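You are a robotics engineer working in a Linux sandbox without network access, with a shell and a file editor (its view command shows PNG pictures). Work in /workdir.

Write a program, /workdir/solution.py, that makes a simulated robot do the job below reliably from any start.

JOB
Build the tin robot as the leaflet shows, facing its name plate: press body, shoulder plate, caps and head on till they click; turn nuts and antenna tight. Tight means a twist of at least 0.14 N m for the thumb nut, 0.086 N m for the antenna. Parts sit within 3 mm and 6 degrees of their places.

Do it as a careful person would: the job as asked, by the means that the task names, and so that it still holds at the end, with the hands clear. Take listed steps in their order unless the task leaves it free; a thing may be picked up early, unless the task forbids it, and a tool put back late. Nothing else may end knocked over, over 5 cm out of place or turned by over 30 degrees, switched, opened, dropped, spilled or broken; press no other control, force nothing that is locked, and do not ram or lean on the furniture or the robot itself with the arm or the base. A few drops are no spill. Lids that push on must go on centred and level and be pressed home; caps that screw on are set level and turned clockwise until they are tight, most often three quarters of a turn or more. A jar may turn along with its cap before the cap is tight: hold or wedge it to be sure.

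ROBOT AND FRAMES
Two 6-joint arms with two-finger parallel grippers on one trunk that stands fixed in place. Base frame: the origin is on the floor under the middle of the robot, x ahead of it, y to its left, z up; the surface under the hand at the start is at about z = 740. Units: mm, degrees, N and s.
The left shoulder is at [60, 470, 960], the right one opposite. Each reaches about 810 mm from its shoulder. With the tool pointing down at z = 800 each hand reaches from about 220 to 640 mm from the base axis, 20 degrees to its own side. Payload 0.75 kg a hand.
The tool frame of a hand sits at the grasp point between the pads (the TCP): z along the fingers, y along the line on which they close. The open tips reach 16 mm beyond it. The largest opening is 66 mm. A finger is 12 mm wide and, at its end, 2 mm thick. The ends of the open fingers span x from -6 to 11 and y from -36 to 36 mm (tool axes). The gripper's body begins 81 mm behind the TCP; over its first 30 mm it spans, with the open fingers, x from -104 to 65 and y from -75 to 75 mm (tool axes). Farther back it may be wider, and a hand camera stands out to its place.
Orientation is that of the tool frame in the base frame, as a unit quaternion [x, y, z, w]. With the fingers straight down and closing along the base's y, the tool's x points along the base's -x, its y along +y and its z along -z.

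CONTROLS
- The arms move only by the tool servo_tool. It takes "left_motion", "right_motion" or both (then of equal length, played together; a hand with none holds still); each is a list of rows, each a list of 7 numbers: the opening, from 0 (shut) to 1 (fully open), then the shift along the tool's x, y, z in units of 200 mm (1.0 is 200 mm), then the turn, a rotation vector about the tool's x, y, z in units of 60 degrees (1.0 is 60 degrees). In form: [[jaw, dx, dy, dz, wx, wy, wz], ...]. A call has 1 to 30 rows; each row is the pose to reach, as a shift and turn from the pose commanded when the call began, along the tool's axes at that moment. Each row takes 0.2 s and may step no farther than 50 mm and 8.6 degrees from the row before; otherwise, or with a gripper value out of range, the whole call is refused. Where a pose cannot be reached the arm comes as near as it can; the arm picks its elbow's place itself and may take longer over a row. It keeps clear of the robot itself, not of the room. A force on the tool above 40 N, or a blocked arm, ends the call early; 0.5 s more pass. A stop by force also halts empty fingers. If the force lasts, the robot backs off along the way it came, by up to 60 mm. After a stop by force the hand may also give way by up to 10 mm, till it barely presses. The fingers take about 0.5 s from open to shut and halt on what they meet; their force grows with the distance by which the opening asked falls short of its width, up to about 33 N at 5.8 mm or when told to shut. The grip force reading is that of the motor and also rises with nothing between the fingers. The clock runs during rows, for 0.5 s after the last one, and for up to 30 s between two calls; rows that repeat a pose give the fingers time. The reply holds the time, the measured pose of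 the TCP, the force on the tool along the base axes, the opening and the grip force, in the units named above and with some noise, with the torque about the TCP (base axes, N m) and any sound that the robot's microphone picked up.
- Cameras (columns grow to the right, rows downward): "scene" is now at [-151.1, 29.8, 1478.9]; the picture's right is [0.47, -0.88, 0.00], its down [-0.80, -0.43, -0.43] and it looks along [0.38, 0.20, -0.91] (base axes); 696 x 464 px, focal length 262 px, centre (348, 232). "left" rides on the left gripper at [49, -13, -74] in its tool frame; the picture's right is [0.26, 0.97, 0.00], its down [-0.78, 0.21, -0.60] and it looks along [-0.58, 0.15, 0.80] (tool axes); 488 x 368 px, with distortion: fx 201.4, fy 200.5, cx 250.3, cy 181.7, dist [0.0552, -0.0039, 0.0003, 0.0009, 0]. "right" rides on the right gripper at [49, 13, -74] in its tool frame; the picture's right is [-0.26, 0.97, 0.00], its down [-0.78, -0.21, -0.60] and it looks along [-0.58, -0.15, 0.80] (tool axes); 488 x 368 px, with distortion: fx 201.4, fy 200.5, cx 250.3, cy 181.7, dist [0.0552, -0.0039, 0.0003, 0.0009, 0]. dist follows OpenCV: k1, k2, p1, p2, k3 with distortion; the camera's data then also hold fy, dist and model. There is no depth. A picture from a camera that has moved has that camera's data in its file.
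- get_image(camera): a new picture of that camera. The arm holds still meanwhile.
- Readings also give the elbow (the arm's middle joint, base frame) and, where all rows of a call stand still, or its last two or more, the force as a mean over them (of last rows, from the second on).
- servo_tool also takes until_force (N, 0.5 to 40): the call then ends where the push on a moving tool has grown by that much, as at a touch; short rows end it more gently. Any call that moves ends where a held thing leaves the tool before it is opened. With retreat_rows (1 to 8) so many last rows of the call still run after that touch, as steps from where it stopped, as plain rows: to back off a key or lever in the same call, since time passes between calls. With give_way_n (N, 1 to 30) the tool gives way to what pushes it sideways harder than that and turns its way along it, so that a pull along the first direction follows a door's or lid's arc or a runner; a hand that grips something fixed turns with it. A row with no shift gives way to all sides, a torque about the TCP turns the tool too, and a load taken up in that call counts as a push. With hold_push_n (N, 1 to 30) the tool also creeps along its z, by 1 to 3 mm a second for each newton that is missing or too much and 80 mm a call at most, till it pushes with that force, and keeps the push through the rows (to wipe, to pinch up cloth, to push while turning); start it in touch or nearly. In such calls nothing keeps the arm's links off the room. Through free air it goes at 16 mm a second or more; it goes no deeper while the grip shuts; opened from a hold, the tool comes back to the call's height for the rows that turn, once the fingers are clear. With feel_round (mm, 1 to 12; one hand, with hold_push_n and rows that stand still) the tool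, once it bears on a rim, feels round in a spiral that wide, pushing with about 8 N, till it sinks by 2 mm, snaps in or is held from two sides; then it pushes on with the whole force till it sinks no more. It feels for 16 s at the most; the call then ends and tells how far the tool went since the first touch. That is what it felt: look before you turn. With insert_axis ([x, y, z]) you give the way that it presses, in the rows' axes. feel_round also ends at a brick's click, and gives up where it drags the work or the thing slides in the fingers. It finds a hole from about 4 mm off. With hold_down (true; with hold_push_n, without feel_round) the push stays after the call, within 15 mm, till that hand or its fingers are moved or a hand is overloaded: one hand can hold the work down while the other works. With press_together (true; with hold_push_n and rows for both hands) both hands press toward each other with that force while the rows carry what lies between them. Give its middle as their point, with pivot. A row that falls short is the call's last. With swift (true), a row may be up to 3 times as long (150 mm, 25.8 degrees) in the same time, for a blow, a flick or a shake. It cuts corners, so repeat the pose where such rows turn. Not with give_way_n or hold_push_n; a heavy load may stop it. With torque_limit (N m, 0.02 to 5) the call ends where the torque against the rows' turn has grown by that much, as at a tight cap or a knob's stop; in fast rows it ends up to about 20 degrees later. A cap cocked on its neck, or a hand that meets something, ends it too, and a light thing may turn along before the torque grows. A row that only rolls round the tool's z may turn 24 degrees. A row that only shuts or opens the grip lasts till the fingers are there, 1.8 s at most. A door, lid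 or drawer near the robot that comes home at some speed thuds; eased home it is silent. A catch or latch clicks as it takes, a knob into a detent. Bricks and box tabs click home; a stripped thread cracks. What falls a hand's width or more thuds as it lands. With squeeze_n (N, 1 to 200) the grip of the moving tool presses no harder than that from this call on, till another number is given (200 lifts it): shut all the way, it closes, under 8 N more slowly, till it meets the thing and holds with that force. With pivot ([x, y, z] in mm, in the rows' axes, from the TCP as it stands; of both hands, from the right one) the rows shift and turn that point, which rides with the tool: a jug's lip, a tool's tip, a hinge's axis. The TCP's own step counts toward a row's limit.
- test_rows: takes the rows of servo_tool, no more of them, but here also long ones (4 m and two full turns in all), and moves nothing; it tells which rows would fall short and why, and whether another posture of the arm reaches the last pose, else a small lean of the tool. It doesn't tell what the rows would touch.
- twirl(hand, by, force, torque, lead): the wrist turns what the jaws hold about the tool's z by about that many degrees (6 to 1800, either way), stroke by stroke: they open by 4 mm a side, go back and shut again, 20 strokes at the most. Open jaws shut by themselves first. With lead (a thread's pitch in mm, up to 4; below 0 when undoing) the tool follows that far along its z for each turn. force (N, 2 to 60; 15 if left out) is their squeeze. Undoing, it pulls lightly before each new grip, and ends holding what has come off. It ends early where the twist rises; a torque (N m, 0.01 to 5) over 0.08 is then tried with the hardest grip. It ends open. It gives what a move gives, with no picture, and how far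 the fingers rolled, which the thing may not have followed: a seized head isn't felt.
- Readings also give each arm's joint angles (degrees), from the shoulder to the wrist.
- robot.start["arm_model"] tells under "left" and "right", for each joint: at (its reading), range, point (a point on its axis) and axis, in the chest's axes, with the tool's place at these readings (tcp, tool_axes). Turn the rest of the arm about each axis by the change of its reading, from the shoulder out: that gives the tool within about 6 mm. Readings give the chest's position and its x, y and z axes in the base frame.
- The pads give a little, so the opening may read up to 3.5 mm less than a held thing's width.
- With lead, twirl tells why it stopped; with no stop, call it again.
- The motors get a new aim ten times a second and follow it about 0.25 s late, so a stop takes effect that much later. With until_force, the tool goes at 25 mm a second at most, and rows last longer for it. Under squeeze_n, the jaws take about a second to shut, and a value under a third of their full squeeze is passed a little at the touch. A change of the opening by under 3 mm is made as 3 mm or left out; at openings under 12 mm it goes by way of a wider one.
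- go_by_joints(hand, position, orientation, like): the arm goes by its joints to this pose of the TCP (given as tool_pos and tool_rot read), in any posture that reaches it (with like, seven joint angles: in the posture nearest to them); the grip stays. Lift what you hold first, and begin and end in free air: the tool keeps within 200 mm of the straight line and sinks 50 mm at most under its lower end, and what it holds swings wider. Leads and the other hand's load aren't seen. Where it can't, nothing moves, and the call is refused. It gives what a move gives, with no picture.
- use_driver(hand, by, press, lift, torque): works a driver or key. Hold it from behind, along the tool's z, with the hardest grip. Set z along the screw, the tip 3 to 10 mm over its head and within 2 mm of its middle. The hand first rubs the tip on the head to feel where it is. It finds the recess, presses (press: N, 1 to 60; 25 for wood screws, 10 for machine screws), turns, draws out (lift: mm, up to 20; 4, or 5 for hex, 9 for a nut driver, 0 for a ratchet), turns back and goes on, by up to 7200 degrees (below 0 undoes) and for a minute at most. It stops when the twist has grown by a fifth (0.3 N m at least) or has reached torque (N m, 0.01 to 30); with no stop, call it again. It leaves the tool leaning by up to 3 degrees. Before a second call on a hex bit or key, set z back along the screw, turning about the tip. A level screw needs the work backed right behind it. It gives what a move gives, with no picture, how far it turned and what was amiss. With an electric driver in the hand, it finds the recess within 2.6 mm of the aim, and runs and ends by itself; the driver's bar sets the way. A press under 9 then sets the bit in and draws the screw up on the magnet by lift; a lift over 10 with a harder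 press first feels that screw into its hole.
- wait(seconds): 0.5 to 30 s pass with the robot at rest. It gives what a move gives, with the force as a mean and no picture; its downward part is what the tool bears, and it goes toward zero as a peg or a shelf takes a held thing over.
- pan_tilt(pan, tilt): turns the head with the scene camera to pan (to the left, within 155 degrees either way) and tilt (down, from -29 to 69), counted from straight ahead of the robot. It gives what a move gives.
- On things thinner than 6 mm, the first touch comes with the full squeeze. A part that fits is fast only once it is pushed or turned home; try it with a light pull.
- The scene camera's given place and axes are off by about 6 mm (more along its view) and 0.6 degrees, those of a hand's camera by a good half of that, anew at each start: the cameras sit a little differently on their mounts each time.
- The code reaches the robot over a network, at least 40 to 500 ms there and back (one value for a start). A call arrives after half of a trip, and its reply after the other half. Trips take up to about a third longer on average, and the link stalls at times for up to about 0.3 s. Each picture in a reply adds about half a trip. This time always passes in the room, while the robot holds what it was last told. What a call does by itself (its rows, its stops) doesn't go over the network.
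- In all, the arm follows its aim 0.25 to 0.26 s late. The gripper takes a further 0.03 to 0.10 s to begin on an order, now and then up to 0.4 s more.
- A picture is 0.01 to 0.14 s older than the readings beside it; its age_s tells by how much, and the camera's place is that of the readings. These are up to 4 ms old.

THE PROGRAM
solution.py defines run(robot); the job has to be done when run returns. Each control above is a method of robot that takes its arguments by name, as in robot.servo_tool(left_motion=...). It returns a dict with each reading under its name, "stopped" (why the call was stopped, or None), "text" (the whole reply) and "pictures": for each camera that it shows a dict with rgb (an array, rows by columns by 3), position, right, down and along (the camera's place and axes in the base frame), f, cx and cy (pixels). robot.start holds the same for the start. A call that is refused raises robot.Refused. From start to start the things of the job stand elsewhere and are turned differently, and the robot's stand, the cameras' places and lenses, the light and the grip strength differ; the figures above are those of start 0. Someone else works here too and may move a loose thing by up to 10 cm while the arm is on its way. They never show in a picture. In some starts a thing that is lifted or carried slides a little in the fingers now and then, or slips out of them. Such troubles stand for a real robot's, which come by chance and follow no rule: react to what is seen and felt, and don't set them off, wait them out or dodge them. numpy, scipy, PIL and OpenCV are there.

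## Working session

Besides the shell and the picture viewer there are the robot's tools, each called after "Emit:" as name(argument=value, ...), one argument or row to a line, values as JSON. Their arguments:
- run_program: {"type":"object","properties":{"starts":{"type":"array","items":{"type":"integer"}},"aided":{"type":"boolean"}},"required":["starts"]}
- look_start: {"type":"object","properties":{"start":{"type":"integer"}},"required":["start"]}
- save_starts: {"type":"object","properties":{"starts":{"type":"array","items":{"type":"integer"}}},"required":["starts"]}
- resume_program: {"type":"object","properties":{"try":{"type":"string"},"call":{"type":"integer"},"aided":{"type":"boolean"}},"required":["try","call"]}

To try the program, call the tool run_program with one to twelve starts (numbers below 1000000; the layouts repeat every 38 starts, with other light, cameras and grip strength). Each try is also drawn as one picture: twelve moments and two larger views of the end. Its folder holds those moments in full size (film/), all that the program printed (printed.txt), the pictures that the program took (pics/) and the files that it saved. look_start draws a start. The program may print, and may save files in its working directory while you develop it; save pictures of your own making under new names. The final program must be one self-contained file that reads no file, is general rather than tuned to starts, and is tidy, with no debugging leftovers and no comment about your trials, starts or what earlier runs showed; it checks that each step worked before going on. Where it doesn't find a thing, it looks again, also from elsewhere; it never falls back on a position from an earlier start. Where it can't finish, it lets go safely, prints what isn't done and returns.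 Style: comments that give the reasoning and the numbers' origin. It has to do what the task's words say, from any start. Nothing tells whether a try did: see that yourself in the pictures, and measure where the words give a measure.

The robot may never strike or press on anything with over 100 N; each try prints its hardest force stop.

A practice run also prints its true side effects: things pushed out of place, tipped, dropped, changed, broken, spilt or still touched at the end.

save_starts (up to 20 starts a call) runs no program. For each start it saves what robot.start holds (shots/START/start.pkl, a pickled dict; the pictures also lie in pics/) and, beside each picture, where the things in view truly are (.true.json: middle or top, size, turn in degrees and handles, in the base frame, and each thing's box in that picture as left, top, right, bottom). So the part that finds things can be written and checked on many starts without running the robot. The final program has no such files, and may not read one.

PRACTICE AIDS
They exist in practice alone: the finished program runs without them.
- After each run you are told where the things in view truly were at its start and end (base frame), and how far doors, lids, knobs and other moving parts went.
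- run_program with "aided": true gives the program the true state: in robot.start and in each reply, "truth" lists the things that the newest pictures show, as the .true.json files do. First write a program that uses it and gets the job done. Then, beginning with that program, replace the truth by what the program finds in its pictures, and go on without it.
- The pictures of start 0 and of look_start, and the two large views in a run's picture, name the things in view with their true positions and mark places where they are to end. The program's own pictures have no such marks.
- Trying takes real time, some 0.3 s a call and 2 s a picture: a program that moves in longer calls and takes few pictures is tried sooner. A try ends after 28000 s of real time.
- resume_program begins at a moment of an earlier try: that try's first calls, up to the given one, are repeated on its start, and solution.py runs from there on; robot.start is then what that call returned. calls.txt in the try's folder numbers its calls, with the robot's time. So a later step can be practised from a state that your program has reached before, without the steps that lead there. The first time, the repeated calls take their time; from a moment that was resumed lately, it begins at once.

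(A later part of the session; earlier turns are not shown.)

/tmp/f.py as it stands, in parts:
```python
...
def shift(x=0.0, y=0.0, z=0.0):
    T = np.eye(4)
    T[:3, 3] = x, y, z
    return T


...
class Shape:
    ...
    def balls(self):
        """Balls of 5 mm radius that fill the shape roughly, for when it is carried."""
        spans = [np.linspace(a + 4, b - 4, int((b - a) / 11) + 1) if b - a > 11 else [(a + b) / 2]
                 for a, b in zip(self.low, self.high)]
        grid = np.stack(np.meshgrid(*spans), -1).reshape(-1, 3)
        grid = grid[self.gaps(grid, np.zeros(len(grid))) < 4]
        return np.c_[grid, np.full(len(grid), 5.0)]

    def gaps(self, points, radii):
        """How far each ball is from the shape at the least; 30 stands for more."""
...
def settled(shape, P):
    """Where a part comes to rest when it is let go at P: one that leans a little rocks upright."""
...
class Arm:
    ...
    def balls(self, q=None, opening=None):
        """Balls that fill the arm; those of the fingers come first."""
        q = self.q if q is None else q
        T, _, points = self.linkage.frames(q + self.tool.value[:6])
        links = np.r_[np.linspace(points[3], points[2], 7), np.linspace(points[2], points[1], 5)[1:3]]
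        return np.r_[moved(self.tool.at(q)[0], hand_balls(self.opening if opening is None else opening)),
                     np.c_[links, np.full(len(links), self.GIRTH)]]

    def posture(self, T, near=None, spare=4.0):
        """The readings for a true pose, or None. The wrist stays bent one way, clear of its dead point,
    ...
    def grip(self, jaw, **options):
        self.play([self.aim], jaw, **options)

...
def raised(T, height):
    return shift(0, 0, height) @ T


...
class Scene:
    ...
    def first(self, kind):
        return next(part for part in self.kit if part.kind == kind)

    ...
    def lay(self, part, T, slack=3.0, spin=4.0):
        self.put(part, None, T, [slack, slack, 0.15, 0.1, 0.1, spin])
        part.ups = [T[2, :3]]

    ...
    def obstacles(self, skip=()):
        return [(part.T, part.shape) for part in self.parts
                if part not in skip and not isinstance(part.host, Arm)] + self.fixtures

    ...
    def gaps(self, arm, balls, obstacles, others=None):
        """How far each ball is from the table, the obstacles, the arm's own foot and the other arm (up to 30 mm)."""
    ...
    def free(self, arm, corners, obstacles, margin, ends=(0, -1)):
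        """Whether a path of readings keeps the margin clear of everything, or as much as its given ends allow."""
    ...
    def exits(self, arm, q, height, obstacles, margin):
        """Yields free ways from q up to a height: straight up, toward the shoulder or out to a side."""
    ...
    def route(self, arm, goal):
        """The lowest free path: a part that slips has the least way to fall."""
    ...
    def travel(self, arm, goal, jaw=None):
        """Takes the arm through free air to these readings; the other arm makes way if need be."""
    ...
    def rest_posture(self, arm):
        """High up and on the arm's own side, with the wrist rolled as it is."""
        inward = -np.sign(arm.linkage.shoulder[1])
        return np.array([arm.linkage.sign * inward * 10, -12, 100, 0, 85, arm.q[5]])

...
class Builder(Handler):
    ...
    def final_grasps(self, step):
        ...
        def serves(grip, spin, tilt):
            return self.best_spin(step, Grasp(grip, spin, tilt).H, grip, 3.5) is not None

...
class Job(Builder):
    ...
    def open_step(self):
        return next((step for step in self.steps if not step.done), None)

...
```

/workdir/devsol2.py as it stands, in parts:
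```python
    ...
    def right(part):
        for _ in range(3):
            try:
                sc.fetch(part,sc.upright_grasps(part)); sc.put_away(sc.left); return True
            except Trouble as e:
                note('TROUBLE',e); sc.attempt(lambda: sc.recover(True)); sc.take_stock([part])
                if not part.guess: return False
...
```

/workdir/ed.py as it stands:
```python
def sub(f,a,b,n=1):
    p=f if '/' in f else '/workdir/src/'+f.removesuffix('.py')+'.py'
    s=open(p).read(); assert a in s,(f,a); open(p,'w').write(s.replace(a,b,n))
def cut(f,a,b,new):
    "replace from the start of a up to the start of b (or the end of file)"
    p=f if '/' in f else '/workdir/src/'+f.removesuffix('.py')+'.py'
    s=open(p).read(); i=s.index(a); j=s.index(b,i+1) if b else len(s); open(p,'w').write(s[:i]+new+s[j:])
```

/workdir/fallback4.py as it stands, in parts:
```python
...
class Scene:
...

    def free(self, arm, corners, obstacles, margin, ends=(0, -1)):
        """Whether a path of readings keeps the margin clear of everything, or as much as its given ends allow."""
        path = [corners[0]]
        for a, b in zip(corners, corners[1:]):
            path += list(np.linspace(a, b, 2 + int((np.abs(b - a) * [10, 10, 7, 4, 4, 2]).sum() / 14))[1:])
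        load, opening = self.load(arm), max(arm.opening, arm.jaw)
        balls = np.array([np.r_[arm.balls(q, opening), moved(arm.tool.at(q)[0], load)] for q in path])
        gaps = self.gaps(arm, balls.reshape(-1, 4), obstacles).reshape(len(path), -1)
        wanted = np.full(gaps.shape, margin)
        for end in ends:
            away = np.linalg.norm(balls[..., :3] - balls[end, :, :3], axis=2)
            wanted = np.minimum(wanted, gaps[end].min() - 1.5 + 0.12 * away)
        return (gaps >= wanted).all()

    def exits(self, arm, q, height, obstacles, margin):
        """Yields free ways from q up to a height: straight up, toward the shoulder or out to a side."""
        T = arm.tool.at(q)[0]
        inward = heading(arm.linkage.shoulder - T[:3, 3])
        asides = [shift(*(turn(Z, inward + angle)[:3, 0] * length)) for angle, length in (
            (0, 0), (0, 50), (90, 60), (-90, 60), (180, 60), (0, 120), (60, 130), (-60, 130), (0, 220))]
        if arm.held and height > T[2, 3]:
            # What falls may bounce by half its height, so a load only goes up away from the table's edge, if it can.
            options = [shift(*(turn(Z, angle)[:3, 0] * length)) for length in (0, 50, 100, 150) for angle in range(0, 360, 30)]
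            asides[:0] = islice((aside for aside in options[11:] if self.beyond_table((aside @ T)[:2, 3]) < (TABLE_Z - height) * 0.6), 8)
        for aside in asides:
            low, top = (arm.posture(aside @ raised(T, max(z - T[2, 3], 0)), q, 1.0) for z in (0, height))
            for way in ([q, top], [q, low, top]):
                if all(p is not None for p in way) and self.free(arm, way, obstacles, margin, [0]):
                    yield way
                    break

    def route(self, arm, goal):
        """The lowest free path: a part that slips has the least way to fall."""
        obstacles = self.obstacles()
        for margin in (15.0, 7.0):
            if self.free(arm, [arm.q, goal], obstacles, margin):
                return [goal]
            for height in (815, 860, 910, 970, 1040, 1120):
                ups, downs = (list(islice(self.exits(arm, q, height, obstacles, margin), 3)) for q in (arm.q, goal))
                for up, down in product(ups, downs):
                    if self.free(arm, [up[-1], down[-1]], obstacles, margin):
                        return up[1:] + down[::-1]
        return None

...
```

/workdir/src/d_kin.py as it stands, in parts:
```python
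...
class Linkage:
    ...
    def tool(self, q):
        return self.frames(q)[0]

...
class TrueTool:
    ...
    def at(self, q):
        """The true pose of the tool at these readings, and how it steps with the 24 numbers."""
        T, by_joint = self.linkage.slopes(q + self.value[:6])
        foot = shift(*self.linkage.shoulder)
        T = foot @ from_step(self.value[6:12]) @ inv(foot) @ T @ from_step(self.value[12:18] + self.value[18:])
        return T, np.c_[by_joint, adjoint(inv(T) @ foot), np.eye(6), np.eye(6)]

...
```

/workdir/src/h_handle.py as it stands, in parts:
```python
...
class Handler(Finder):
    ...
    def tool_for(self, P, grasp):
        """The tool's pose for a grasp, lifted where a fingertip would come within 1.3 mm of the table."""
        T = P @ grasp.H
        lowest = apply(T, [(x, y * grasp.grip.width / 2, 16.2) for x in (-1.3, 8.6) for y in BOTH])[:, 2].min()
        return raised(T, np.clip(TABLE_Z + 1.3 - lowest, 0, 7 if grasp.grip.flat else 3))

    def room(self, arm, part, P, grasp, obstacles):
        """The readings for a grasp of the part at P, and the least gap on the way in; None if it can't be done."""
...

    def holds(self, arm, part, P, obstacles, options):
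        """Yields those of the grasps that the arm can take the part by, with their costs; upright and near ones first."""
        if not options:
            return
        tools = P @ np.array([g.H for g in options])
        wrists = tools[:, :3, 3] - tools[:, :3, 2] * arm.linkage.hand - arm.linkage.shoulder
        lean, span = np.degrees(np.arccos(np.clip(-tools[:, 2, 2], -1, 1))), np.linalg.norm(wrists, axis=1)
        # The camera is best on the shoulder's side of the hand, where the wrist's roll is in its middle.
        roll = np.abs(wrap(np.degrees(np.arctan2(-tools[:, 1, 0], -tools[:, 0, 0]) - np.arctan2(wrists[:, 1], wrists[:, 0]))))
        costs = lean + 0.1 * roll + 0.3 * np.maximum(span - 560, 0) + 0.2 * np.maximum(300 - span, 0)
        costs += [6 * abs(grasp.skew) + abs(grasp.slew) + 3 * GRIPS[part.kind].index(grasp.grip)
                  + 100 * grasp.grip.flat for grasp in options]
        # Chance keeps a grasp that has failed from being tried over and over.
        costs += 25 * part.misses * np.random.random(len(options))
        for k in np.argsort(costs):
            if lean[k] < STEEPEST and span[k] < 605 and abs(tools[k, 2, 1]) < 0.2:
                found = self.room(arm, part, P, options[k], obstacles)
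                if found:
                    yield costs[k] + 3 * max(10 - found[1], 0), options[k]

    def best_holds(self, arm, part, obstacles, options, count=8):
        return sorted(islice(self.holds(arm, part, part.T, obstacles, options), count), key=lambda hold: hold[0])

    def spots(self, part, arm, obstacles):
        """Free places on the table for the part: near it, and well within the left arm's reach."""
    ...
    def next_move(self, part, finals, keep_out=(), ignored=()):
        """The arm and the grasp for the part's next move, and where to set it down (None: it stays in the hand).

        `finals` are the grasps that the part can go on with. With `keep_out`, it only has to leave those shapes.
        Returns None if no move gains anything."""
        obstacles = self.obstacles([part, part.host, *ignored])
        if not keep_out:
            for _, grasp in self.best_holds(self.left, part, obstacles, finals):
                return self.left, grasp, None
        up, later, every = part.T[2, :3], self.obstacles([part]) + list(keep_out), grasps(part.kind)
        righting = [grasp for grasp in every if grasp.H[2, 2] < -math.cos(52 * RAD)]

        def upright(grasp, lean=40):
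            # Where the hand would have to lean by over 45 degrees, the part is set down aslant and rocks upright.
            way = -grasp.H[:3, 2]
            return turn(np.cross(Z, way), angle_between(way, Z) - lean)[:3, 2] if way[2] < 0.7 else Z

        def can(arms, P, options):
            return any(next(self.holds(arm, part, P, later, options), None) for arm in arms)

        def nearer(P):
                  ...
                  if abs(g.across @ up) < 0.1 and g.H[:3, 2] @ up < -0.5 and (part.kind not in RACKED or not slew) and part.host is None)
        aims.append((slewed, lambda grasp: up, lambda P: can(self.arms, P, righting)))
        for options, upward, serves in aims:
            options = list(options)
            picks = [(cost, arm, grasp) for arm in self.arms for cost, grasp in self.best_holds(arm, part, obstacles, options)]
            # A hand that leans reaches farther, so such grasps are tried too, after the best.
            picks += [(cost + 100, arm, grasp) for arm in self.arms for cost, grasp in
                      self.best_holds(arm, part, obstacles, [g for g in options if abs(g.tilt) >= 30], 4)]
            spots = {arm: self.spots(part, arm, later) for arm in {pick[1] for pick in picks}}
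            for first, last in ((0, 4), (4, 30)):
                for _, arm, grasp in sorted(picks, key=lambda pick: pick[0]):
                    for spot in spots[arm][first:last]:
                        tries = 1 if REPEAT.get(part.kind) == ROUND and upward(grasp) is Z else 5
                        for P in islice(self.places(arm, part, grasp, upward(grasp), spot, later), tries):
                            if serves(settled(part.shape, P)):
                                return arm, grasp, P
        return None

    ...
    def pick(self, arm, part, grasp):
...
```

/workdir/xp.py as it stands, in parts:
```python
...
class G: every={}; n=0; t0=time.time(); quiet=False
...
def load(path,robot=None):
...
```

```bash
cd /workdir && cat > /tmp/a1.py <<'EOF'
import sys; sys.path.insert(0,'/workdir')
from xp import *
G.quiet=True
sc=load('091_start3808/ck_827.pkl')
step=sc.open_step(); part=step.part; arm=sc.left
print(step.kind,part.centre,part.T[:3,:3],part.misses, arm.q, sc.right.q)
part.misses=0
t=time.time(); fin=sc.final_grasps(step); a,g,P=sc.next_move(part,fin); print(time.time()-t,a.side,g.grip.centre,g.spin,g.tilt)
T=sc.tool_for(part.T,g); goal=arm.posture(T@shift(0,0,-45),None,.5); print('T',T,'goal',goal)
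obs=sc.obstacles()
for jaw in (g.gape,66):
    b=arm.balls(goal,jaw); gp=sc.gaps(arm,b,obs); k=gp.argsort()[:4]; print(jaw,gp[k],b[k])
print('opening',arm.opening,arm.jaw)
for h in (815, 860, 910, 970, 1040, 1120):
    print(h,[len(list(sc.exits(arm,q,h,obs,m))) for q in (arm.q,goal) for m in (15,7)])
U=arm.tool.at(goal)[0]
for d in range(0,200,20):
    o=[]
    for V in (raised(U,d),U@shift(0,0,-d)):
        q=arm.posture(V,goal,1.0)
        o.append(None if q is None else (q.round(),sc.gaps(arm,arm.balls(q,66),obs).min().round(1)))
    print(d,o)
print(arm.linkage.__dict__)
EOF
python /tmp/a1.py; cat src/d_kin.py | sed -n 1,111p
```

```text
head [303.03  74.76 760.8 ] [[-1.  0. -0.]
 [-0.  0.  1.]
 [ 0.  1. -0.]] 1 [  9.83 -12.48  99.98   0.25  85.35 -57.05] [  9.78 -12.28  99.69  -0.27  85.19  64.54]
0.15731143951416016 left [ 0.   0.  20.3] 0 -45
T [[  0.    -1.     0.   303.03]
 [ -0.71  -0.    -0.71  74.87]
 [  0.71   0.    -0.71 763.77]
 [  0.     0.     0.     1.  ]] goal [ 42.98  26.16 126.59  97.34  31.88  37.44]
66.0 [ 4.96  7.98  8.49 10.94] [[357.99 165.42 876.9   24.  ]
 [302.96 232.57 921.44  42.  ]
 [330.99 165.41 876.9   24.  ]
 [337.17  96.38 784.42   1.06]]
66 [ 4.96  7.98  8.49 10.94] [[357.99 165.42 876.9   24.  ]
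 [302.96 232.57 921.44  42.  ]
 [330.99 165.41 876.9   24.  ]
 [337.17  96.38 784.42   1.06]]
opening 39.8 39.8
815 [9, 9, 0, 1]
860 [9, 9, 0, 0]
910 [9, 9, 0, 0]
970 [9, 9, 0, 0]
1040 [9, 9, 0, 0]
1120 [9, 9, 0, 0]
0 [(array([ 43.,  26., 127.,  97.,  32.,  37.]), np.float64(5.0)), (array([ 43.,  26., 127.,  97.,  32.,  37.]), np.float64(5.0))]
20 [(array([ 43.,  23., 127.,  92.,  31.,  44.]), np.float64(-7.6)), (array([ 41.,  23., 129.,  93.,  33.,  40.]), np.float64(7.6))]
40 [(array([ 43.,  19., 127.,  86.,  31.,  51.]), np.float64(-8.2)), (array([ 39.,  19., 131.,  89.,  33.,  43.]), np.float64(-0.9))]
60 [(array([ 43.,  16., 126.,  80.,  31.,  58.]), np.float64(-10.2)), (array([ 37.,  15., 133.,  85.,  34.,  46.]), np.float64(-15.1))]
80 [(array([ 43.,  13., 126.,  74.,  32.,  65.]), np.float64(-11.7)), (array([ 35.,  12., 134.,  80.,  36.,  50.]), np.float64(-24.7))]
100 [(array([ 43.,  10., 125.,  68.,  33.,  72.]), np.float64(-8.0)), (array([ 32.,   8., 135.,  75.,  38.,  53.]), np.float64(-12.5))]
120 [(array([ 43.,   7., 124.,  63.,  34.,  79.]), np.float64(3.0)), (array([ 30.,   5., 136.,  70.,  40.,  57.]), np.float64(-12.3))]
140 [(array([ 43.,   4., 122.,  58.,  36.,  85.]), np.float64(19.2)), (array([ 27.,   1., 137.,  66.,  42.,  60.]), np.float64(-6.2))]
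160 [(array([ 43.,   2., 120.,  53.,  38.,  90.]), np.float64(30.0)), (array([ 25.,  -2., 137.,  62.,  45.,  63.]), np.float64(1.4))]
180 [(array([ 43.,   0., 119.,  49.,  40.,  95.]), np.float64(30.0)), (array([ 22.,  -5., 137.,  58.,  48.,  66.]), np.float64(9.0))]
{'limits': array([[-175.,  175.],
       [-104.,   70.],
       [   2.,  178.],
       [-175.,  175.],
       [-105.,  126.],
       [-175.,  175.]]), 'sign': np.float64(-1.0), 'shoulder': array([ 60., 470., 960.]), 'upper': np.float64(305.8082569192663), 'fore': np.float64(300.0892200662996), 'hand': np.float64(199.74729034457513), 'kink': np.float64(11.21556160720696)}


# ---------------------------------------------------------------------------
# The arm's geometry, and how its true pose differs from its readings.
# ---------------------------------------------------------------------------

class Linkage:
    """Forward and inverse kinematics of one arm, with the lengths taken from robot.start['arm_model']."""

    def __init__(self, start, side):
        model = start['arm_model'][side]
        joints = [0, 1, 3, 4, 5, 6]     # The third entry is a joint that this arm doesn't have.
        points, at = np.array(model['point'])[joints], np.array(model['at'])[joints]
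        self.limits = np.array(model['range'], float)[joints]
        self.sign = np.sign(model['axis'][0][2])
        self.shoulder = points[1] + [0, 0, round(start['chest position'][2], -1)]
        self.upper, self.fore, self.hand = np.linalg.norm(
            [points[2] - points[1], points[4] - points[2], model['tcp'] - points[4]], axis=1)
        upper = points[2] - points[1]
        self.kink = math.degrees(math.atan2(upper[:2] @ turn(Z, self.sign * at[0])[:2, 0], upper[2])) - at[1]

    def frames(self, q):
        """The tool's pose, and the axes of the six joints with a point on each."""
        waist = turn(Z, self.sign * q[0])
        elbow = self.shoulder + (waist @ turn(Y, q[1] + self.kink))[:3, 2] * self.upper
        forearm = waist @ turn(Y, q[1] + q[2] - 90) @ turn(X, self.sign * q[3])
        wrist = elbow + forearm[:3, 0] * self.fore
        axes = forearm @ turn(Y, q[4] + 90) @ turn(Z, self.sign * q[5])
        return (pose(wrist + axes[:3, 2] * self.hand, axes),
                np.array([self.sign * Z, waist[:3, 1], waist[:3, 1], self.sign * forearm[:3, 0], forearm[:3, 1],
                          self.sign * axes[:3, 2]]),
                np.array([self.shoulder, self.shoulder, elbow, wrist, wrist, wrist]))

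    def tool(self, q):
        return self.frames(q)[0]

    def slopes(self, q):
        """The tool's pose, and its step along its own axes for one degree of each joint."""
        T, axes, points = self.frames(q)
        R = T[:3, :3]
        return T, np.r_[R.T @ np.cross(axes, T[:3, 3] - points).T * RAD, R.T @ axes.T]

    def sag_and_drag(self, q):
        """How far each joint settles from its command under the arm's weight, and how far friction makes it trail.

        Both are in degrees, and grow with the levers of the elbow, the wrist and the tool about the joint."""
        T, axes, points = self.frames(q)
        masses = np.array([points[2], points[3], T[:3, 3]])
        levers = np.cross(masses[None] - points[:, None], axes[:, None])[..., 2] / 300
        load, elbow_load = levers[1] @ [0.3, 0.5, 0.5], levers[2] @ [0, 0.5, 0.5]
        return (np.array([0, 0.69 * load + 0.05, 0.5 * elbow_load + 0.1, 1.1 * levers[3, 2], 0.5 * levers[4, 2] + 0.08, 0]),
                np.array([0.34, 0.3 + 0.33 * abs(load), 0.5, 0.17, 0.1, 0.26]))

    def solve(self, T):
        """The joint angles that reach the pose with the elbow up: one set for each way that the wrist can bend."""
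        wrist = T[:3, 3] - T[:3, 2] * self.hand - self.shoulder
        span = np.linalg.norm(wrist)
        if not 60 < span < self.upper + self.fore - 1:
            return []
        lift = math.acos((self.upper ** 2 + span ** 2 - self.fore ** 2) / (2 * self.upper * span)) / RAD
        bend = math.acos((self.upper ** 2 + self.fore ** 2 - span ** 2) / (2 * self.upper * self.fore)) / RAD
        waist = heading(wrist)
        shoulder, elbow = angle_between(wrist, Z) - lift - self.kink, 180 - bend + self.kink
        M = (turn(Z, waist) @ turn(Y, shoulder + elbow - 90))[:3, :3].T @ T[:3, :3]
        pitch = angle_between(M[:, 2], X)
        first, last = heading([-M[2, 2], M[1, 2]]), heading([M[0, 0] * -1, M[0, 1]])
        found = []
        for flip in (0, 180):
            found.append(wrap(np.array([self.sign * waist, shoulder, elbow, self.sign * (first + flip),
                                        -pitch if flip else pitch, self.sign * (last + flip)])))
        return sorted(found, key=lambda q: abs(q[3]))


class TrueTool:
    """The true pose of a tool, as a guess of 24 numbers: what the six joints' readings lack, how the arm's
    foot and the hand are off, and a small rest that holds only near the present posture."""

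    SPREAD = [1, 1, 1, 3, 3, 3] + [8, 8, 8, 0.5, 0.5, 0.5] + [1, 1, 1, 0.4, 0.4, 0.4] + [0.6, 0.6, 0.6, 0.2, 0.2, 0.2]

    def __init__(self, linkage):
        self.linkage = linkage
        self.value = np.zeros(24)
        self.q = self.known = None

    def move(self, step):
        self.value = self.value + step

    def away_from(self, value):
        return self.value - value

    def at(self, q):
        """The true pose of the tool at these readings, and how it steps with the 24 numbers."""
        T, by_joint = self.linkage.slopes(q + self.value[:6])
        foot = shift(*self.linkage.shoulder)
        T = foot @ from_step(self.value[6:12]) @ inv(foot) @ T @ from_step(self.value[12:18] + self.value[18:])
        return T, np.c_[by_joint, adjoint(inv(T) @ foot), np.eye(6), np.eye(6)]

    def link(self):
        if self.known is None or self.known[0] is not self.value or self.known[1] is not self.q:
            self.known = self.value, self.q, self.at(self.q)
        return self.known[2]

    def readings(self, T, margin=0.0):
        """The joint readings at which the true tool has this pose."""
        foot = shift(*self.linkage.shoulder)
        T = foot @ inv(from_step(self.value[6:12])) @ inv(foot) @ T @ inv(from_step(self.value[12:18] + self.value[18:]))
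        found = [q - self.value[:6] for q in self.linkage.solve(T)]
        # The shoulder's limit is what ends the reach on the table, so less is kept in hand there.
        margin = margin * np.array([1, 0.25, 1, 1, 1, 1])
        low, high = self.linkage.limits.T
        return [q for q in found if (q > low + margin).all() and (q < high - margin).all()]
```

```bash
cd /workdir && sed -n 1,222p src/e_arm.py; grep -n -v "^[0-9]*     " runs/091_start3803/out.txt | sed -n '/done antenna/,$p' | cut -c1-200 | head -50; grep -n "HOOK" -A3 runs/091_start3803/out.txt | cut -c1-200;  python - <<'EOF'
import json
for t in json.load(open('/workdir/runs/091_start3803/final.json')):
    if t['name'] in ('winding key','robot body'): print(t['name'],t['centre'],t['yaw'],t['tilt'])
EOF
```

```text
# ---------------------------------------------------------------------------
# Moving an arm. Targets are true poses of the tool; the commands lead them by
# the joints' sag and friction.
# ---------------------------------------------------------------------------

class Trouble(Exception):
    """A step did not go as meant; the message says what was seen or felt."""


def floats(values):
    return np.asarray(values, float).tolist()


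def finger_balls():
    """Balls (x, y, z, radius) that fill the finger on the tool's +y side, with its pad at y = 0."""
    balls = []
    for z in (15.2, 12, 8, 3, -4, -13, -24, -37, -52, -70):
        t = min((16.2 - z) / 71.2, 1)
        inner, outer = 6.8 * t, 1.8 + 29.2 * t
        r = (outer - inner) / 2
        balls += [(x, inner + r, z, r) for x in np.linspace(-1.3 - 24.7 * t + r, 8.6 + 16 * t - r, 3)]
    return np.array(balls)


FINGER_BALLS = finger_balls()
# The rail, the large camera, the small camera and the motors, each about 5 mm over size.
PALM_BALLS = np.array([(x, y, -99, 24) for x in (-16, 16) for y in (-55, -28, 0, 28, 55)]
                      + [(-80, 0, -112, 36), (-48, 0, -128, 30), (52, -11, -84, 20), (52, 11, -84, 20),
                         (0, 0, -138, 42), (0, 0, -178, 42)], float)


def hand_balls(opening):
    finger = FINGER_BALLS + [0, opening / 2, 0, 0]
    return np.r_[finger, finger * [1, -1, 1, 1], PALM_BALLS]


def moved(T, balls):
    return np.c_[apply(T, balls[:, :3]), balls[:, 3]]


class Arm:
    ROW_SHIFT, ROW_TURN = 48.0, 8.2     # Just under what servo_tool allows a row.
    FULL, GIRTH = 66.0, 45.0            # The largest opening, and the radius of the arm's links.
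    # Degrees that each joint gives for 1 N m, from the torque that is read against the joints' lag.
    GIVE = np.array([0.17, 0.135, 0.14, 0.7, 0.7, 4.0])

    def __init__(self, robot, side, belief):
        self.robot, self.side, self.belief = robot, side, belief
        self.linkage = Linkage(robot.start, side)
        self.tool = belief.add(TrueTool(self.linkage), TrueTool.SPREAD)
        self.take(robot.start)
        self.picture = Picture(robot.start['pictures'][side])
        self.told_mount = inv(self.linkage.tool(self.q)) @ self.picture.read
        self.mount = belief.add(Guess(self.told_mount), [2.5, 2.5, 4, 0.3, 0.3, 0.3])
        self.first_axes, self.offset_sums = self.read[:3, :3], np.c_[0.25 * np.eye(3), np.zeros(3)]
        self.jaw, self.held, self.other = self.FULL, None, None
        self.bias, self.calls = np.zeros(6), 0
        self.stops = self.failures = 0      # With its present load: early ends of calls, and tries to put it away.
        self.clicked = self.thudded = False
        self.lose_aim()

    @property
    def q(self):
        return self.tool.q

    @property
    def T(self):
        return self.tool.link()[0]

    def refine(self, q, read):
        """The joints are read to 0.1 degree, nearly 1 mm at the hand; the tool's pose tells them ten times finer."""
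        T, slopes = self.linkage.slopes(q)
        q = q + np.linalg.solve(slopes.T @ slopes + 0.1 * np.eye(6), slopes.T @ to_step(inv(T) @ read))
        if self.q is not None:
            keep = np.r_[np.ones(18), np.full(6, math.exp(-np.abs(q - self.q).sum() / 150 - 0.002))]
            self.tool.value = self.tool.value * keep
            self.belief.loosen(self.tool, TrueTool.SPREAD * np.sqrt(1 - keep ** 2), keep)
        self.tool.q = q

    def take(self, reply):
        """Takes over the readings of a reply."""
        own = {key[len(self.side) + 1:]: value for key, value in reply.items() if key.startswith(self.side + '_')}
        self.read = pose(own['tool_pos'], Rotation.from_quat(own['tool_rot']).as_matrix())
        self.refine(np.delete(own['joint angles'], 2), self.read)
        self.opening, self.grip_force = own['opening'], own['gripper_force']
        self.force = np.array(own.get('mean force', own['contact_force']), float)
        self.twist = -self.T[:3, 2] @ own['ft_torque']      # Positive where something resists a clockwise roll.

    def call(self, control, **arguments):
        try:
            reply = getattr(self.robot, control)(**arguments)
        except self.robot.Refused as refusal:
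            raise Trouble('%s was refused: %s' % (control, refusal))
        self.take(reply)
        self.other.take(reply)
        self.listen(reply)
        self.stopped = reply['stopped'] or next((key for key in reply if 'out of reach' in key), None)

    def listen(self, reply):
        sounds = reply['text'].partition('heard')[2]
        if 'snap' in sounds or 'click' in sounds:
            self.clicked = self.other.clicked = True
        if 'thud' in sounds:
            self.thudded = self.other.thudded = True

    def shoot(self):
        """Takes a picture. The arm may have crept on since the last reply, which the camera's given place tells.

        That place and the tool's reading differ by a steady offset of about 1 mm along the base's axes. The mount
        hides it in the hand's first attitude; in others it shows, and is worked out by least squares."""
        reply = self.robot.get_image(camera=self.side)
        self.listen(reply)
        self.picture = Picture(reply['pictures'][self.side], self.picture.table_tint)
        told = self.picture.read @ inv(self.told_mount)
        shown = np.eye(3) - told[:3, :3] @ self.first_axes.T
        self.offset_sums += shown.T @ np.c_[shown, (told - self.read)[:3, 3]]
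        offset = np.linalg.solve(self.offset_sums[:, :3], self.offset_sums[:, 3])
        self.refine(self.q, shift(*-shown @ offset) @ told)
        return self.picture

    def balls(self, q=None, opening=None):
        """Balls that fill the arm; those of the fingers come first."""
        q = self.q if q is None else q
        T, _, points = self.linkage.frames(q + self.tool.value[:6])
        links = np.r_[np.linspace(points[3], points[2], 7), np.linspace(points[2], points[1], 5)[1:3]]
        return np.r_[moved(self.tool.at(q)[0], hand_balls(self.opening if opening is None else opening)),
                     np.c_[links, np.full(len(links), self.GIRTH)]]

    def posture(self, T, near=None, spare=4.0):
        """The readings for a true pose, or None. The wrist stays bent one way, clear of its dead point,
        and the elbow keeps 16 degrees of bend; `spare` degrees are left to the joints' limits."""
        found = [q for q in self.tool.readings(T, spare) if q[4] > 4 + 2 * spare and abs(q[3]) < 110
                 and q[2] - self.linkage.kink > 8 + 2 * spare]
        if not found or near is not None and np.abs(found[0] - near).max() > 60:
            return None
        if T[0, 3] < 330 and T[2, 3] < 920:
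            # The robot keeps the hand off its deck by the readings, and as if the fingers were wide open.
            balls = moved(self.linkage.tool(found[0]), hand_balls(self.FULL))
            if DECK.gaps(balls[:, :3], balls[:, 3]).min() < 3 + 1.5 * spare:
                return None
        return found[0]

    def line(self, poses, step, near):
        """Readings along straight lines through true poses, `step` mm apart."""
        path = [near]
        for A, B in zip([poses[0]] + poses, poses):
            span = to_step(inv(A) @ B)
            n = math.ceil(max(np.linalg.norm(span[:3]) / step, np.linalg.norm(span[3:]) / min(6, 1 + step / 3), 1))
            for k in range(1, n + 1):
                path.append(self.posture(blend(A, B, k / n), path[-1], 0.5))
                if path[-1] is None:
                    raise Trouble('a straight move is out of reach of the %s arm' % self.side)
        return path[1:]

    def command(self, q, lean):
        """The command that brings the joints to rest at q, when they come from the sides that `lean` tells."""
        sag, drag = self.linkage.sag_and_drag(q)
        return q - sag + lean * drag - self.bias

    def lose_aim(self):
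        """After a call that set its own course, the command is taken to be where the arm would rest."""
        self.lean, self.sure = np.zeros(6), False
        self.aim = self.command(self.q, self.lean)

    def regain_aim(self):
        """Rows count from the last command, which a move by the joints makes known again. In free air only."""
        T = self.linkage.tool(self.aim)
        with suppress(Trouble):     # Near the other arm it may be refused; the rows then count from a guess.
            self.call('go_by_joints', hand=self.side, position=floats(T[:3, 3]), like=floats(np.insert(self.aim, 2, 0)),
                      orientation=floats(Rotation.from_matrix(T[:3, :3]).as_quat()))
            self.sure, self.calls = not self.stopped, 0

    def split(self, aims):
        """Puts in as many commands as it takes to keep each step within the limits of a row."""
        out, last = [], self.aim
        for aim in aims:
            n = 1
            while True:
                between = np.linspace(last, aim, n + 1)
                poses = [self.linkage.tool(q) for q in between]
                steps = np.array([to_step(inv(A) @ B) for A, B in zip(poses, poses[1:])])
                excess = max(np.linalg.norm(steps[:, :3], axis=1).max() / self.ROW_SHIFT,
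                             np.linalg.norm(steps[:, 3:], axis=1).max() / self.ROW_TURN)
                if excess <= 1:
                    break
                n = max(n + 1, int(n * excess))
            out += list(between[1:])
            last = aim
        return out

    def play(self, aims, jaw=None, **options):
        """Sends rows through these commands, with the opening in mm. Any early end is a Trouble."""
        self.jaw = self.jaw if jaw is None else min(jaw, self.FULL)
        aims = self.split(aims)
        while aims:
            start = inv(self.linkage.tool(self.aim))
            steps = np.array([to_step(start @ self.linkage.tool(aim)) for aim in aims[:30]])
            # A rotation vector wraps round at 180 degrees, so a call ends before that.
            steps = steps[np.logical_and.accumulate(np.linalg.norm(steps[:, 3:], axis=1) < 170)]
            rows = np.c_[np.full(len(steps), self.jaw / self.FULL), steps / np.repeat([200, 60], 3)]
            self.call('servo_tool', **{self.side + '_motion': floats(rows)}, **options)
            self.aim, aims, self.calls = aims[len(rows) - 1], aims[len(rows):], self.calls + 1
            if self.stopped:
                self.lose_aim()
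                self.stops += 1
                raise Trouble('the %s arm was stopped: %s' % (self.side, self.stopped))

    def lead(self, path, last):
        """The commands that draw the joints along a path of readings; a joint that hardly moves keeps its lean."""
        aims = []
        for q in path:
            moving = np.abs(q - last) > 0.15
            self.lean, last = np.where(moving, np.sign(q - last), self.lean), np.where(moving, q, last)
            aims.append(self.command(q, self.lean))
        return aims

    def glide(self, *poses, step=20.0, jaw=None):
        """Moves along straight lines."""
        self.play(self.lead(self.line([self.T, *poses], step, self.q)[1:], self.q), jaw)

1051:990 CHECKPOINT done antenna real 2192
1052:990    truth []
1069:1005 audit {'foot': np.float64(0.82), 'hip': np.float64(0.82), 'arm': np.float64(0.69), 'crown': np.float64(0.86), 'key': np.float64(0.45)}
1071:1008 placed key 0.63 8.40 [ 0.    0.61 -3.01 -0.31  0.27 -0.26]
1073:1013   nudged key 8.35 [ 0.    0.54 -3.01 -0.31  0.26 -0.3 ] [14.5 -8.7 -2.3]
1075:1019 placed key 0.73 0.21 [ 0.    0.72 -2.54  0.01  0.49  1.32]
1077:1021 placed head 0.73 0.82 [-0.01 -0.09  0.    0.26 -0.42 -4.18]
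1078:1025   nudged head 0.82 [-0.01 -0.09  0.    0.26 -0.42 -4.18] [-1.7  0.3  6. ]
1080:1030 placed head 0.74 0.70 [-0.22 -0.1   0.    0.09 -0.18  1.74]
1082:1033 placed arm 0.73 0.49 [-1.23 -0.44  0.    1.29  0.16 -2.52]
1083:1037   nudged arm 0.49 [-1.23 -0.44  0.    1.29  0.16 -2.52] [-6.9  6.7  2.8]
1085:1042 placed arm 0.73 -0.28 [-0.72 -0.1   0.    0.51  0.04  0.48]
1087:1044 placed arm 0.70 0.74 [ 0.67 -0.52  0.    1.37 -0.81  1.43]
1089:1046 placed key 0.73 0.35 [ 0.    0.08 -2.74  0.14  1.02 -0.43]
1090:1050 CHECKPOINT end real 2335
665:568 HOOK key pulled
666-569 move shoulder right [ 0.  0. 29.] 0 0 0 [346.07 -94.16 757.65] [350.  45. 740.]
667-572     snap shoulder [0 2] 0.80
668-572     fit r shoulder 0.69/265 jump 0.7
winding key [432.0, 214.0, 869.0] -33.0 3
robot body [399.0, 231.0, 859.0] -33.0 0
```

```bash
cd /workdir && cat pert.py; grep -n "\.route(\|\.free(\|\.exits(" src/*.py; ls lay | head -100 | tr '\n' ' '
```

```text
from dr import *
import re
def logged(s):
    f=glob.glob('/workdir/runs/06[123]_start%d/out.txt'%(4180+s))[-1]; parts=[]; leaf=None
    for l in open(f):
        m=re.match(r'\d+\s+found (\w+) \[(.*?)\] \[(.*?)\] (\S+)',l)
        if m:
            k=m[1]; c=np.array(m[2].split(),float); up=np.array(m[3].split(),float)
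            up=max(RESTS[k],key=lambda u:u@up); R=resting(SHAPES[k],up); R=turn(Z,float(m[4])-heading(R[:3,0]))@R
            T=shift(*(c-apply(R,SHAPES[k].centre))[:2])@R
            parts=[(a,U) for a,U in parts if np.linalg.norm(apply(U,SHAPES[a].centre)-c)>25 and (a!=k or k in TWINS)]+[(k,T)]
        m=re.match(r'\d+ leaflet \[(.*?)\]',l)
        if m: leaf=shift(*map(float,m[1].split()),740)
    return parts,leaf
TOOLS=[json.load(open(f))['tools'] for f in sorted(glob.glob('lay2/*.json'))]
def make(s,mode):
    rng=np.random.default_rng(s*100+mode); sc=world(s); d=dict(layout(s))
    if os.path.exists('lay2/%d.json'%s):
        j=json.load(open('lay2/%d.json'%s)); parts=[(k,np.array(T)) for k,T in j['parts']]; leaf=np.array(j['leaflet']); sc.table=np.array(j['table'])
    else: parts,leaf=logged(s)
    sc.fixtures[1:]=[(shift(*rng.normal(0,4,2))@leaf,LEAFLET)]
    for k,T in parts:
        same=[p for p in sc.kit if p.kind==k]
        if any(p.guess and np.linalg.norm(p.centre-apply(T,SHAPES[k].centre))<30 for p in same): continue
        for p in same:
            if not p.guess: sc.lay(p,T); break
    for p in sc.kit:
        if p.host is None and p.guess:
            c=p.centre; near=min((c-a.linkage.shoulder for a in sc.arms),key=np.linalg.norm)*[1,1,0]
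            if p.kind=='rack': near=(c-sc.left.linkage.shoulder)*[1,1,0]
            if mode in(1,2): v,a=8*unit(near),(5 if mode==1 else -5)*(0.4 if p.kind=='rack' else 1)
            elif mode==0: v,a=np.zeros(3),0
            else: v,a=rng.normal(0,4,3)*[1,1,0],rng.normal(0,1.5 if p.kind=='rack' else 4)
            sc.lay(p,shift(*(c+v))@turn(Z,a)@shift(*-c)@p.T)
    for a,v in zip(sc.arms,TOOLS[rng.integers(len(TOOLS))]): a.tool.value=np.array(v)
    sc.__class__=Dry; sc.log=[]
    for a in sc.arms: sc.park(a); a.opening=66
    return sc
Dry.shove=lambda s,*a: s.log.append('SHOVE')
if __name__=='__main__':
    for mode in map(int,sys.argv[1].split(',')):
        for s in map(int,sys.argv[2:]):
            try: print(s,mode,*rehearse(make(s,mode)),flush=True)
            except Exception as e: import traceback; print(s,mode,'EXC',traceback.format_exc()[-300:].replace('\n',' '),flush=True)
src/f_scene.py:249:                if all(p is not None for p in way) and self.free(arm, way, obstacles, margin, [0]):
src/f_scene.py:257:            if self.free(arm, [arm.q, goal], obstacles, margin):
src/f_scene.py:260:                ups, downs = (list(islice(self.exits(arm, q, height, obstacles, margin), 3)) for q in (arm.q, goal))
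src/f_scene.py:262:                    if self.free(arm, [up[-1], down[-1]], obstacles, margin):
src/f_scene.py:276:        corners = None if crowded and not self.parked(arm.other) else self.route(arm, goal)
src/f_scene.py:279:            corners = self.route(arm, goal)
src/f_scene.py:304:            if self.route(arm, goal) is None:
src/f_scene.py:331:            if self.route(viewer, q) is not None:
src/h_handle.py:409:            if self.route(arm, q) is not None:
1.json 10.json 11.json 12.json 13.json 14.json 15.json 16.json 17.json 18.json 19.json 2.json 20.json 21.json 22.json 23.json 24.json 25.json 26.json 27.json 28.json 29.json 3.json 30.json 31.json 32.json 33.json 34.json 35.json 36.json 37.json 5.json 6.json 7.json 8.json 9.json 
```

```bash
cd /workdir && cat dr.py; time python pert.py 0 8
```

```text
from rp import *
class Dry(Job):
    def take_stock(s,needed): pass
    def survey_stand(s): pass
    def park(s,arm): arm.tool.q=s.rest_posture(arm)
    def travel(s,arm,goal,jaw=None):
        if goal is None: raise Trouble('out of reach')
        if s.route(arm,goal) is None: s.log.append('NOROUTE')
        arm.tool.q=goal
    def sight(s,*a): pass
    def close_on(s,arm,part,g):
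        s.park(arm.other); s.travel(arm,arm.posture(s.tool_for(part.T,g)@shift(0,0,-s.BACK),None,.5))
        arm.tool.q=arm.posture(s.tool_for(part.T,g)); arm.glide=lambda *p,**k: setattr(arm.tool,'q',arm.line([arm.T,*p],20,arm.q)[-1]); arm.grip=lambda *a,**k:None
        return True
    def pick(s,arm,part,g):
        s.close_on(arm,part,g); s.cur=part; arm.grasp=g; arm.glide(raised(arm.T,30)); return True
    def set_down(s,arm,P,blind=False):
        s.log.append(s.cur.kind[:3]+arm.side[0]+('s%d'%arm.grasp.slew if arm.grasp.slew else '')); s.lay(s.cur,settled(s.cur.shape,P))
    def drag_stand(s,site): s.log.append('DRAG'); Job.drag_stand(s,site); s.lay(s.built('stand'),s.built('stand').T)
def scene(s,truth):
    if os.path.exists('lay/%d.pkl'%s):
        sc=load('../lay/%d.pkl'%s); L=layout(s); d=dict(L)
        for k,m in (('stand','stand'),('rack','key')):
            p=sc.first(k)
            if abs(wrap(heading(sc.first(m).T[:3,0])-heading(d[m][:3,0])))>90: sc.lay(p,p.T@turn(Z,180))
        if truth:
            w=world(s)
            for p in sc.kit:
                if p.host is None and not any(q.kind==p.kind and np.linalg.norm(q.centre-p.centre)<25 for q in w.parts):
                    for q in w.missing():
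                        if q.kind==p.kind: w.lay(q,p.T); break
            w.table=sc.table; w.fixtures=sc.fixtures; sc=w
    else: sc=world(s)
    sc.__class__=Dry; sc.log=[]
    for a in sc.arms: sc.park(a); a.opening=66
    return sc
def rehearse(sc):
    t0=time.time(); fails=[]
    try: sc.prepare_site()
    except Trouble as e: fails.append('SETUP '+str(e))
    sc.log.append('|')
    for step in sc.steps:
        kin=[p for p in sc.parts if p.kind==step.kind and not p.built]
        if kin:
            step.part=sc.choose(step)
            try: sc.fetch(step.part,sc.final_grasps(step))
            except Trouble as e: fails.append('%s at %s'%(e,step.part.centre[:2].round())); 
        else: step.part=next(p for p in sc.kit if p.kind==step.kind and not p.built); sc.log.append('?'+step.kind)
        sc.seat(step,[.1]*6); step.done=True; sc.park(sc.left)
    return ' '.join(sc.log),fails,round(time.time()-t0)
if __name__=='__main__':
    for s in map(int,sys.argv[2:]):
        try: print(s,*rehearse(scene(s,int(sys.argv[1]))),flush=True)
        except Exception as e: import traceback; print(s,traceback.format_exc()[-400:],flush=True)
8 0 legl DRAG antl | legl nutl nutl bodl armr armr capr hear hear cror antl [] 16
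real	0m20.885s
user	0m20.709s
sys	0m0.141s
```

```bash
cd /workdir && cp -r src src_bak17 && cat > /tmp/edit.py <<'EOF'
import sys; sys.path.insert(0,'/workdir')
from ed import *
sub('f_scene','def free(self, arm, corners, obstacles, margin, ends=(0, -1)):','def free(self, arm, corners, obstacles, others, margin, ends=(0, -1)):')
sub('f_scene','gaps = self.gaps(arm, balls.reshape(-1, 4), obstacles).reshape','gaps = self.gaps(arm, balls.reshape(-1, 4), obstacles, others).reshape')
sub('f_scene','def exits(self, arm, q, height, obstacles, margin):','def exits(self, arm, q, height, obstacles, others, margin):')
sub('f_scene','self.free(arm, way, obstacles, margin, [0])','self.free(arm, way, obstacles, others, margin, [0])')
cut('f_scene','    def route(self, arm, goal):','    def travel(','''    def route(self, arm, goal, foreseen=None):
        """The lowest free path: a part that slips has the least way to fall.

        A path for later leads from the arm's rest, among the `foreseen` obstacles and with the other arm away."""
        start, obstacles, others = (self.rest_posture(arm), foreseen, ()) if foreseen else (arm.q, self.obstacles(), None)
        for margin in (15.0, 7.0):
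            if self.free(arm, [start, goal], obstacles, others, margin):
                return [goal]
            for height in (815, 860, 910, 970, 1040, 1120):
                ups, downs = (list(islice(self.exits(arm, q, height, obstacles, others, margin), 3)) for q in (start, goal))
                for up, down in product(ups, downs):
                    if self.free(arm, [up[-1], down[-1]], obstacles, others, margin):
                        return up[1:] + down[::-1]
        return None

''')
sub('h_handle','''    def holds(self, arm, part, P, obstacles, options):''','''    def has_way(self, arm, part, P, grasp, obstacles):
        """Whether a path leads to the grasp: between the toy and the robot's own deck, a hand may be boxed in."""
        goal = arm.posture(self.tool_for(P, grasp) @ shift(0, 0, -self.BACK), None, 0.5)
        return self.route(arm, goal, [*obstacles, (P, part.shape)]) is not None

    def holds(self, arm, part, P, obstacles, options):''')
sub('h_handle','''                if found:
                    yield costs[k]''','''                if found and self.has_way(arm, part, P, options[k], obstacles):
                    yield costs[k]''')
sub('h_handle','''                            if serves(settled(part.shape, P)):''','''                            if serves(settled(part.shape, P)) and self.has_way(arm, part, P, grasp, later):''')
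EOF
python /tmp/edit.py && cat > /tmp/a2.py <<'EOF'
import sys; sys.path.insert(0,'/workdir')
from xp import *
G.quiet=True
for ck in (811,827,860,910):
    sc=load('091_start3808/ck_%d.pkl'%ck)
    step=sc.open_step(); part=sc.first('head'); step.part=part
    part.misses=0
    fin=sc.final_grasps(step)
    for k in range(5):
        t=time.time(); m=sc.next_move(part,fin)
        if m is None: print(ck,'none'); break
        a,g,P=m
        print(ck,'%.1f'%(time.time()-t),a.side,g.grip.centre,g.spin,g.tilt,part.centre,P is not None and P[:3,3],sc.room(a,part,part.T,g,sc.obstacles([part]))[1])
        if P is None: break
        sc.lay(part,settled(part.shape,P))
EOF
python /tmp/a2.py; time python pert.py 0 8
```

```text
811 4.7 right [ 0.   0.  20.3] 0 -90 [ 571.03 -210.49  760.82] [278.02  10.24 760.8 ] 11.757763784486851
811 3.9 left [ 0.   0.  20.3] 180 50 [305.   15.  760.8] [331.94  41.36 743.61] 5.002767088334707
811 2.5 left [ 0.  0. 28.] 180 0 [331.94  41.36 767.4 ] False 7.645110759471898
827 35.2 left [ 0.   0.  20.3] 180 100 [303.03  74.76 760.8 ] [358.73  31.3  760.8 ] 11.242088388353832
827 7.9 left [ 0.   0.  20.3] 180 50 [335.   45.  760.8] [331.94  41.36 743.61] 5.5205228812804314
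827 2.6 left [ 0.  0. 28.] 180 0 [331.94  41.36 767.4 ] False 7.6365966653721316
860 none
910 none
8 0 legl DRAG antl | legl nutl nutl bodl armr armr capr hear hear cror antl [] 194
real	3m18.257s
user	3m18.718s
sys	0m0.191s
```

```bash
cd /workdir && rm -r src && cp -r src_bak17 src && cat > /tmp/edit.py <<'EOF'
import sys; sys.path.insert(0,'/workdir')
from ed import *
sub('f_scene','def free(self, arm, corners, obstacles, margin, ends=(0, -1)):','def free(self, arm, corners, obstacles, margin, ends=(0, -1), others=None):')
sub('f_scene','gaps = self.gaps(arm, balls.reshape(-1, 4), obstacles).reshape','gaps = self.gaps(arm, balls.reshape(-1, 4), obstacles, others).reshape')
sub('f_scene','def exits(self, arm, q, height, obstacles, margin):','def exits(self, arm, q, height, obstacles, margin, others=None):')
sub('f_scene','self.free(arm, way, obstacles, margin, [0])','self.free(arm, way, obstacles, margin, [0], others)')
sub('h_handle','''    def holds(self, arm, part, P, obstacles, options):''','''    def has_way(self, arm, P, grasp, obstacles):
        """Whether a way leads from the grasp up over the toy: between that and the robot's own deck, a hand may be boxed in."""
        start = arm.posture(self.tool_for(P, grasp) @ shift(0, 0, -self.BACK), None, 0.5)
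        return any(self.exits(arm, start, 970, obstacles, 7.0, ()))

    def holds(self, arm, part, P, obstacles, options):''')
sub('h_handle','''            for _, grasp in self.best_holds(self.left, part, obstacles, finals):
                return self.left, grasp, None
''','''            for _, grasp in self.best_holds(self.left, part, obstacles, finals):
                if self.has_way(self.left, part.T, grasp, obstacles):
                    return self.left, grasp, None
''')
sub('h_handle','''            return any(next(self.holds(arm, part, P, later, options), None) for arm in arms)
''','''            return any(self.has_way(arm, P, grasp, later) for arm in arms
                       for _, grasp in islice(self.holds(arm, part, P, later, options), 3))
''')
sub('h_handle','''            spots = {arm: self.spots(part, arm, later) for arm in {pick[1] for pick in picks}}
            for first, last in ((0, 4), (4, 30)):
                for _, arm, grasp in sorted(picks, key=lambda pick: pick[0]):
                    for spot in spots[arm][first:last]:
''','''            spots = {arm: self.spots(part, arm, later) for arm in {pick[1] for pick in picks}}
            for first, last in ((0, 4), (4, 30)):
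                for _, arm, grasp in sorted(picks, key=lambda pick: pick[0]):
                    for spot in spots[arm][first:last] if self.has_way(arm, part.T, grasp, obstacles) else []:
''')
sub('h_handle','''                            if serves(settled(part.shape, P)):''','''                            if serves(settled(part.shape, P)) and self.has_way(arm, P, grasp, later):''')
EOF
python /tmp/edit.py && cat > /tmp/a2.py <<'EOF'
import sys; sys.path.insert(0,'/workdir')
from xp import *
G.quiet=True
for ck in (811,827,875,923):
    sc=load('091_start3808/ck_%d.pkl'%ck)
    step=sc.open_step(); part=sc.first('head'); step.part=part
    part.misses=0
    fin=sc.final_grasps(step)
    for k in range(5):
        t=time.time(); m=sc.next_move(part,fin)
        if m is None: print(ck,'none'); break
        a,g,P=m
        print(ck,'%.1f'%(time.time()-t),a.side,g.grip.centre,g.spin,g.tilt,part.centre,P is not None and P[:3,3],sc.room(a,part,part.T,g,sc.obstacles([part]))[1])
        if P is None: break
        sc.lay(part,settled(part.shape,P))
EOF
python /tmp/a2.py & time python pert.py 0 8; wait
```

```text
811 0.9 right [ 0.   0.  20.3] 0 -90 [ 571.03 -210.49  760.82] [278.02  10.24 760.8 ] 11.757763784486851
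811 0.1 left [ 0.   0.  20.3] 180 50 [305.   15.  760.8] [331.94  41.36 743.61] 5.002767088334707
811 0.0 left [ 0.  0. 28.] 180 0 [331.94  41.36 767.4 ] False 7.645110759471898
827 3.6 left [ 0.   0.  20.3] 180 100 [303.03  74.76 760.8 ] [358.73  31.3  760.8 ] 11.242088388353832
827 0.2 left [ 0.   0.  20.3] 180 50 [335.   45.  760.8] [331.94  41.36 743.61] 5.5205228812804314
827 0.0 left [ 0.  0. 28.] 180 0 [331.94  41.36 767.4 ] False 7.6365966653721316
875 3.5 left [ 0.   0.  20.3] 180 100 [305.41  77.13 760.81] [358.73  31.3  760.8 ] 11.242777904340155
875 0.2 left [ 0.   0.  20.3] 180 50 [335.    45.   760.81] [331.94  41.36 743.61] 5.340197559680565
875 0.0 left [ 0.  0. 28.] 180 0 [331.94  41.36 767.4 ] False 7.761370039192421
923 3.8 left [ 0.   0.  20.3] 180 100 [305.77  76.33 760.82] [358.73  31.3  760.8 ] 11.247880648982882
923 0.2 left [ 0.   0.  20.3] 180 50 [335.    45.   760.82] [331.94  41.36 743.61] 5.414382723782165
923 0.0 left [ 0.  0. 28.] 180 0 [331.94  41.36 767.4 ] False 7.681625219578535
8 0 legl DRAG antl | legl nutl nutl bodl armr armr capr hear hear cror antl [] 18
real	0m22.072s
user	0m34.819s
sys	0m0.191s
```

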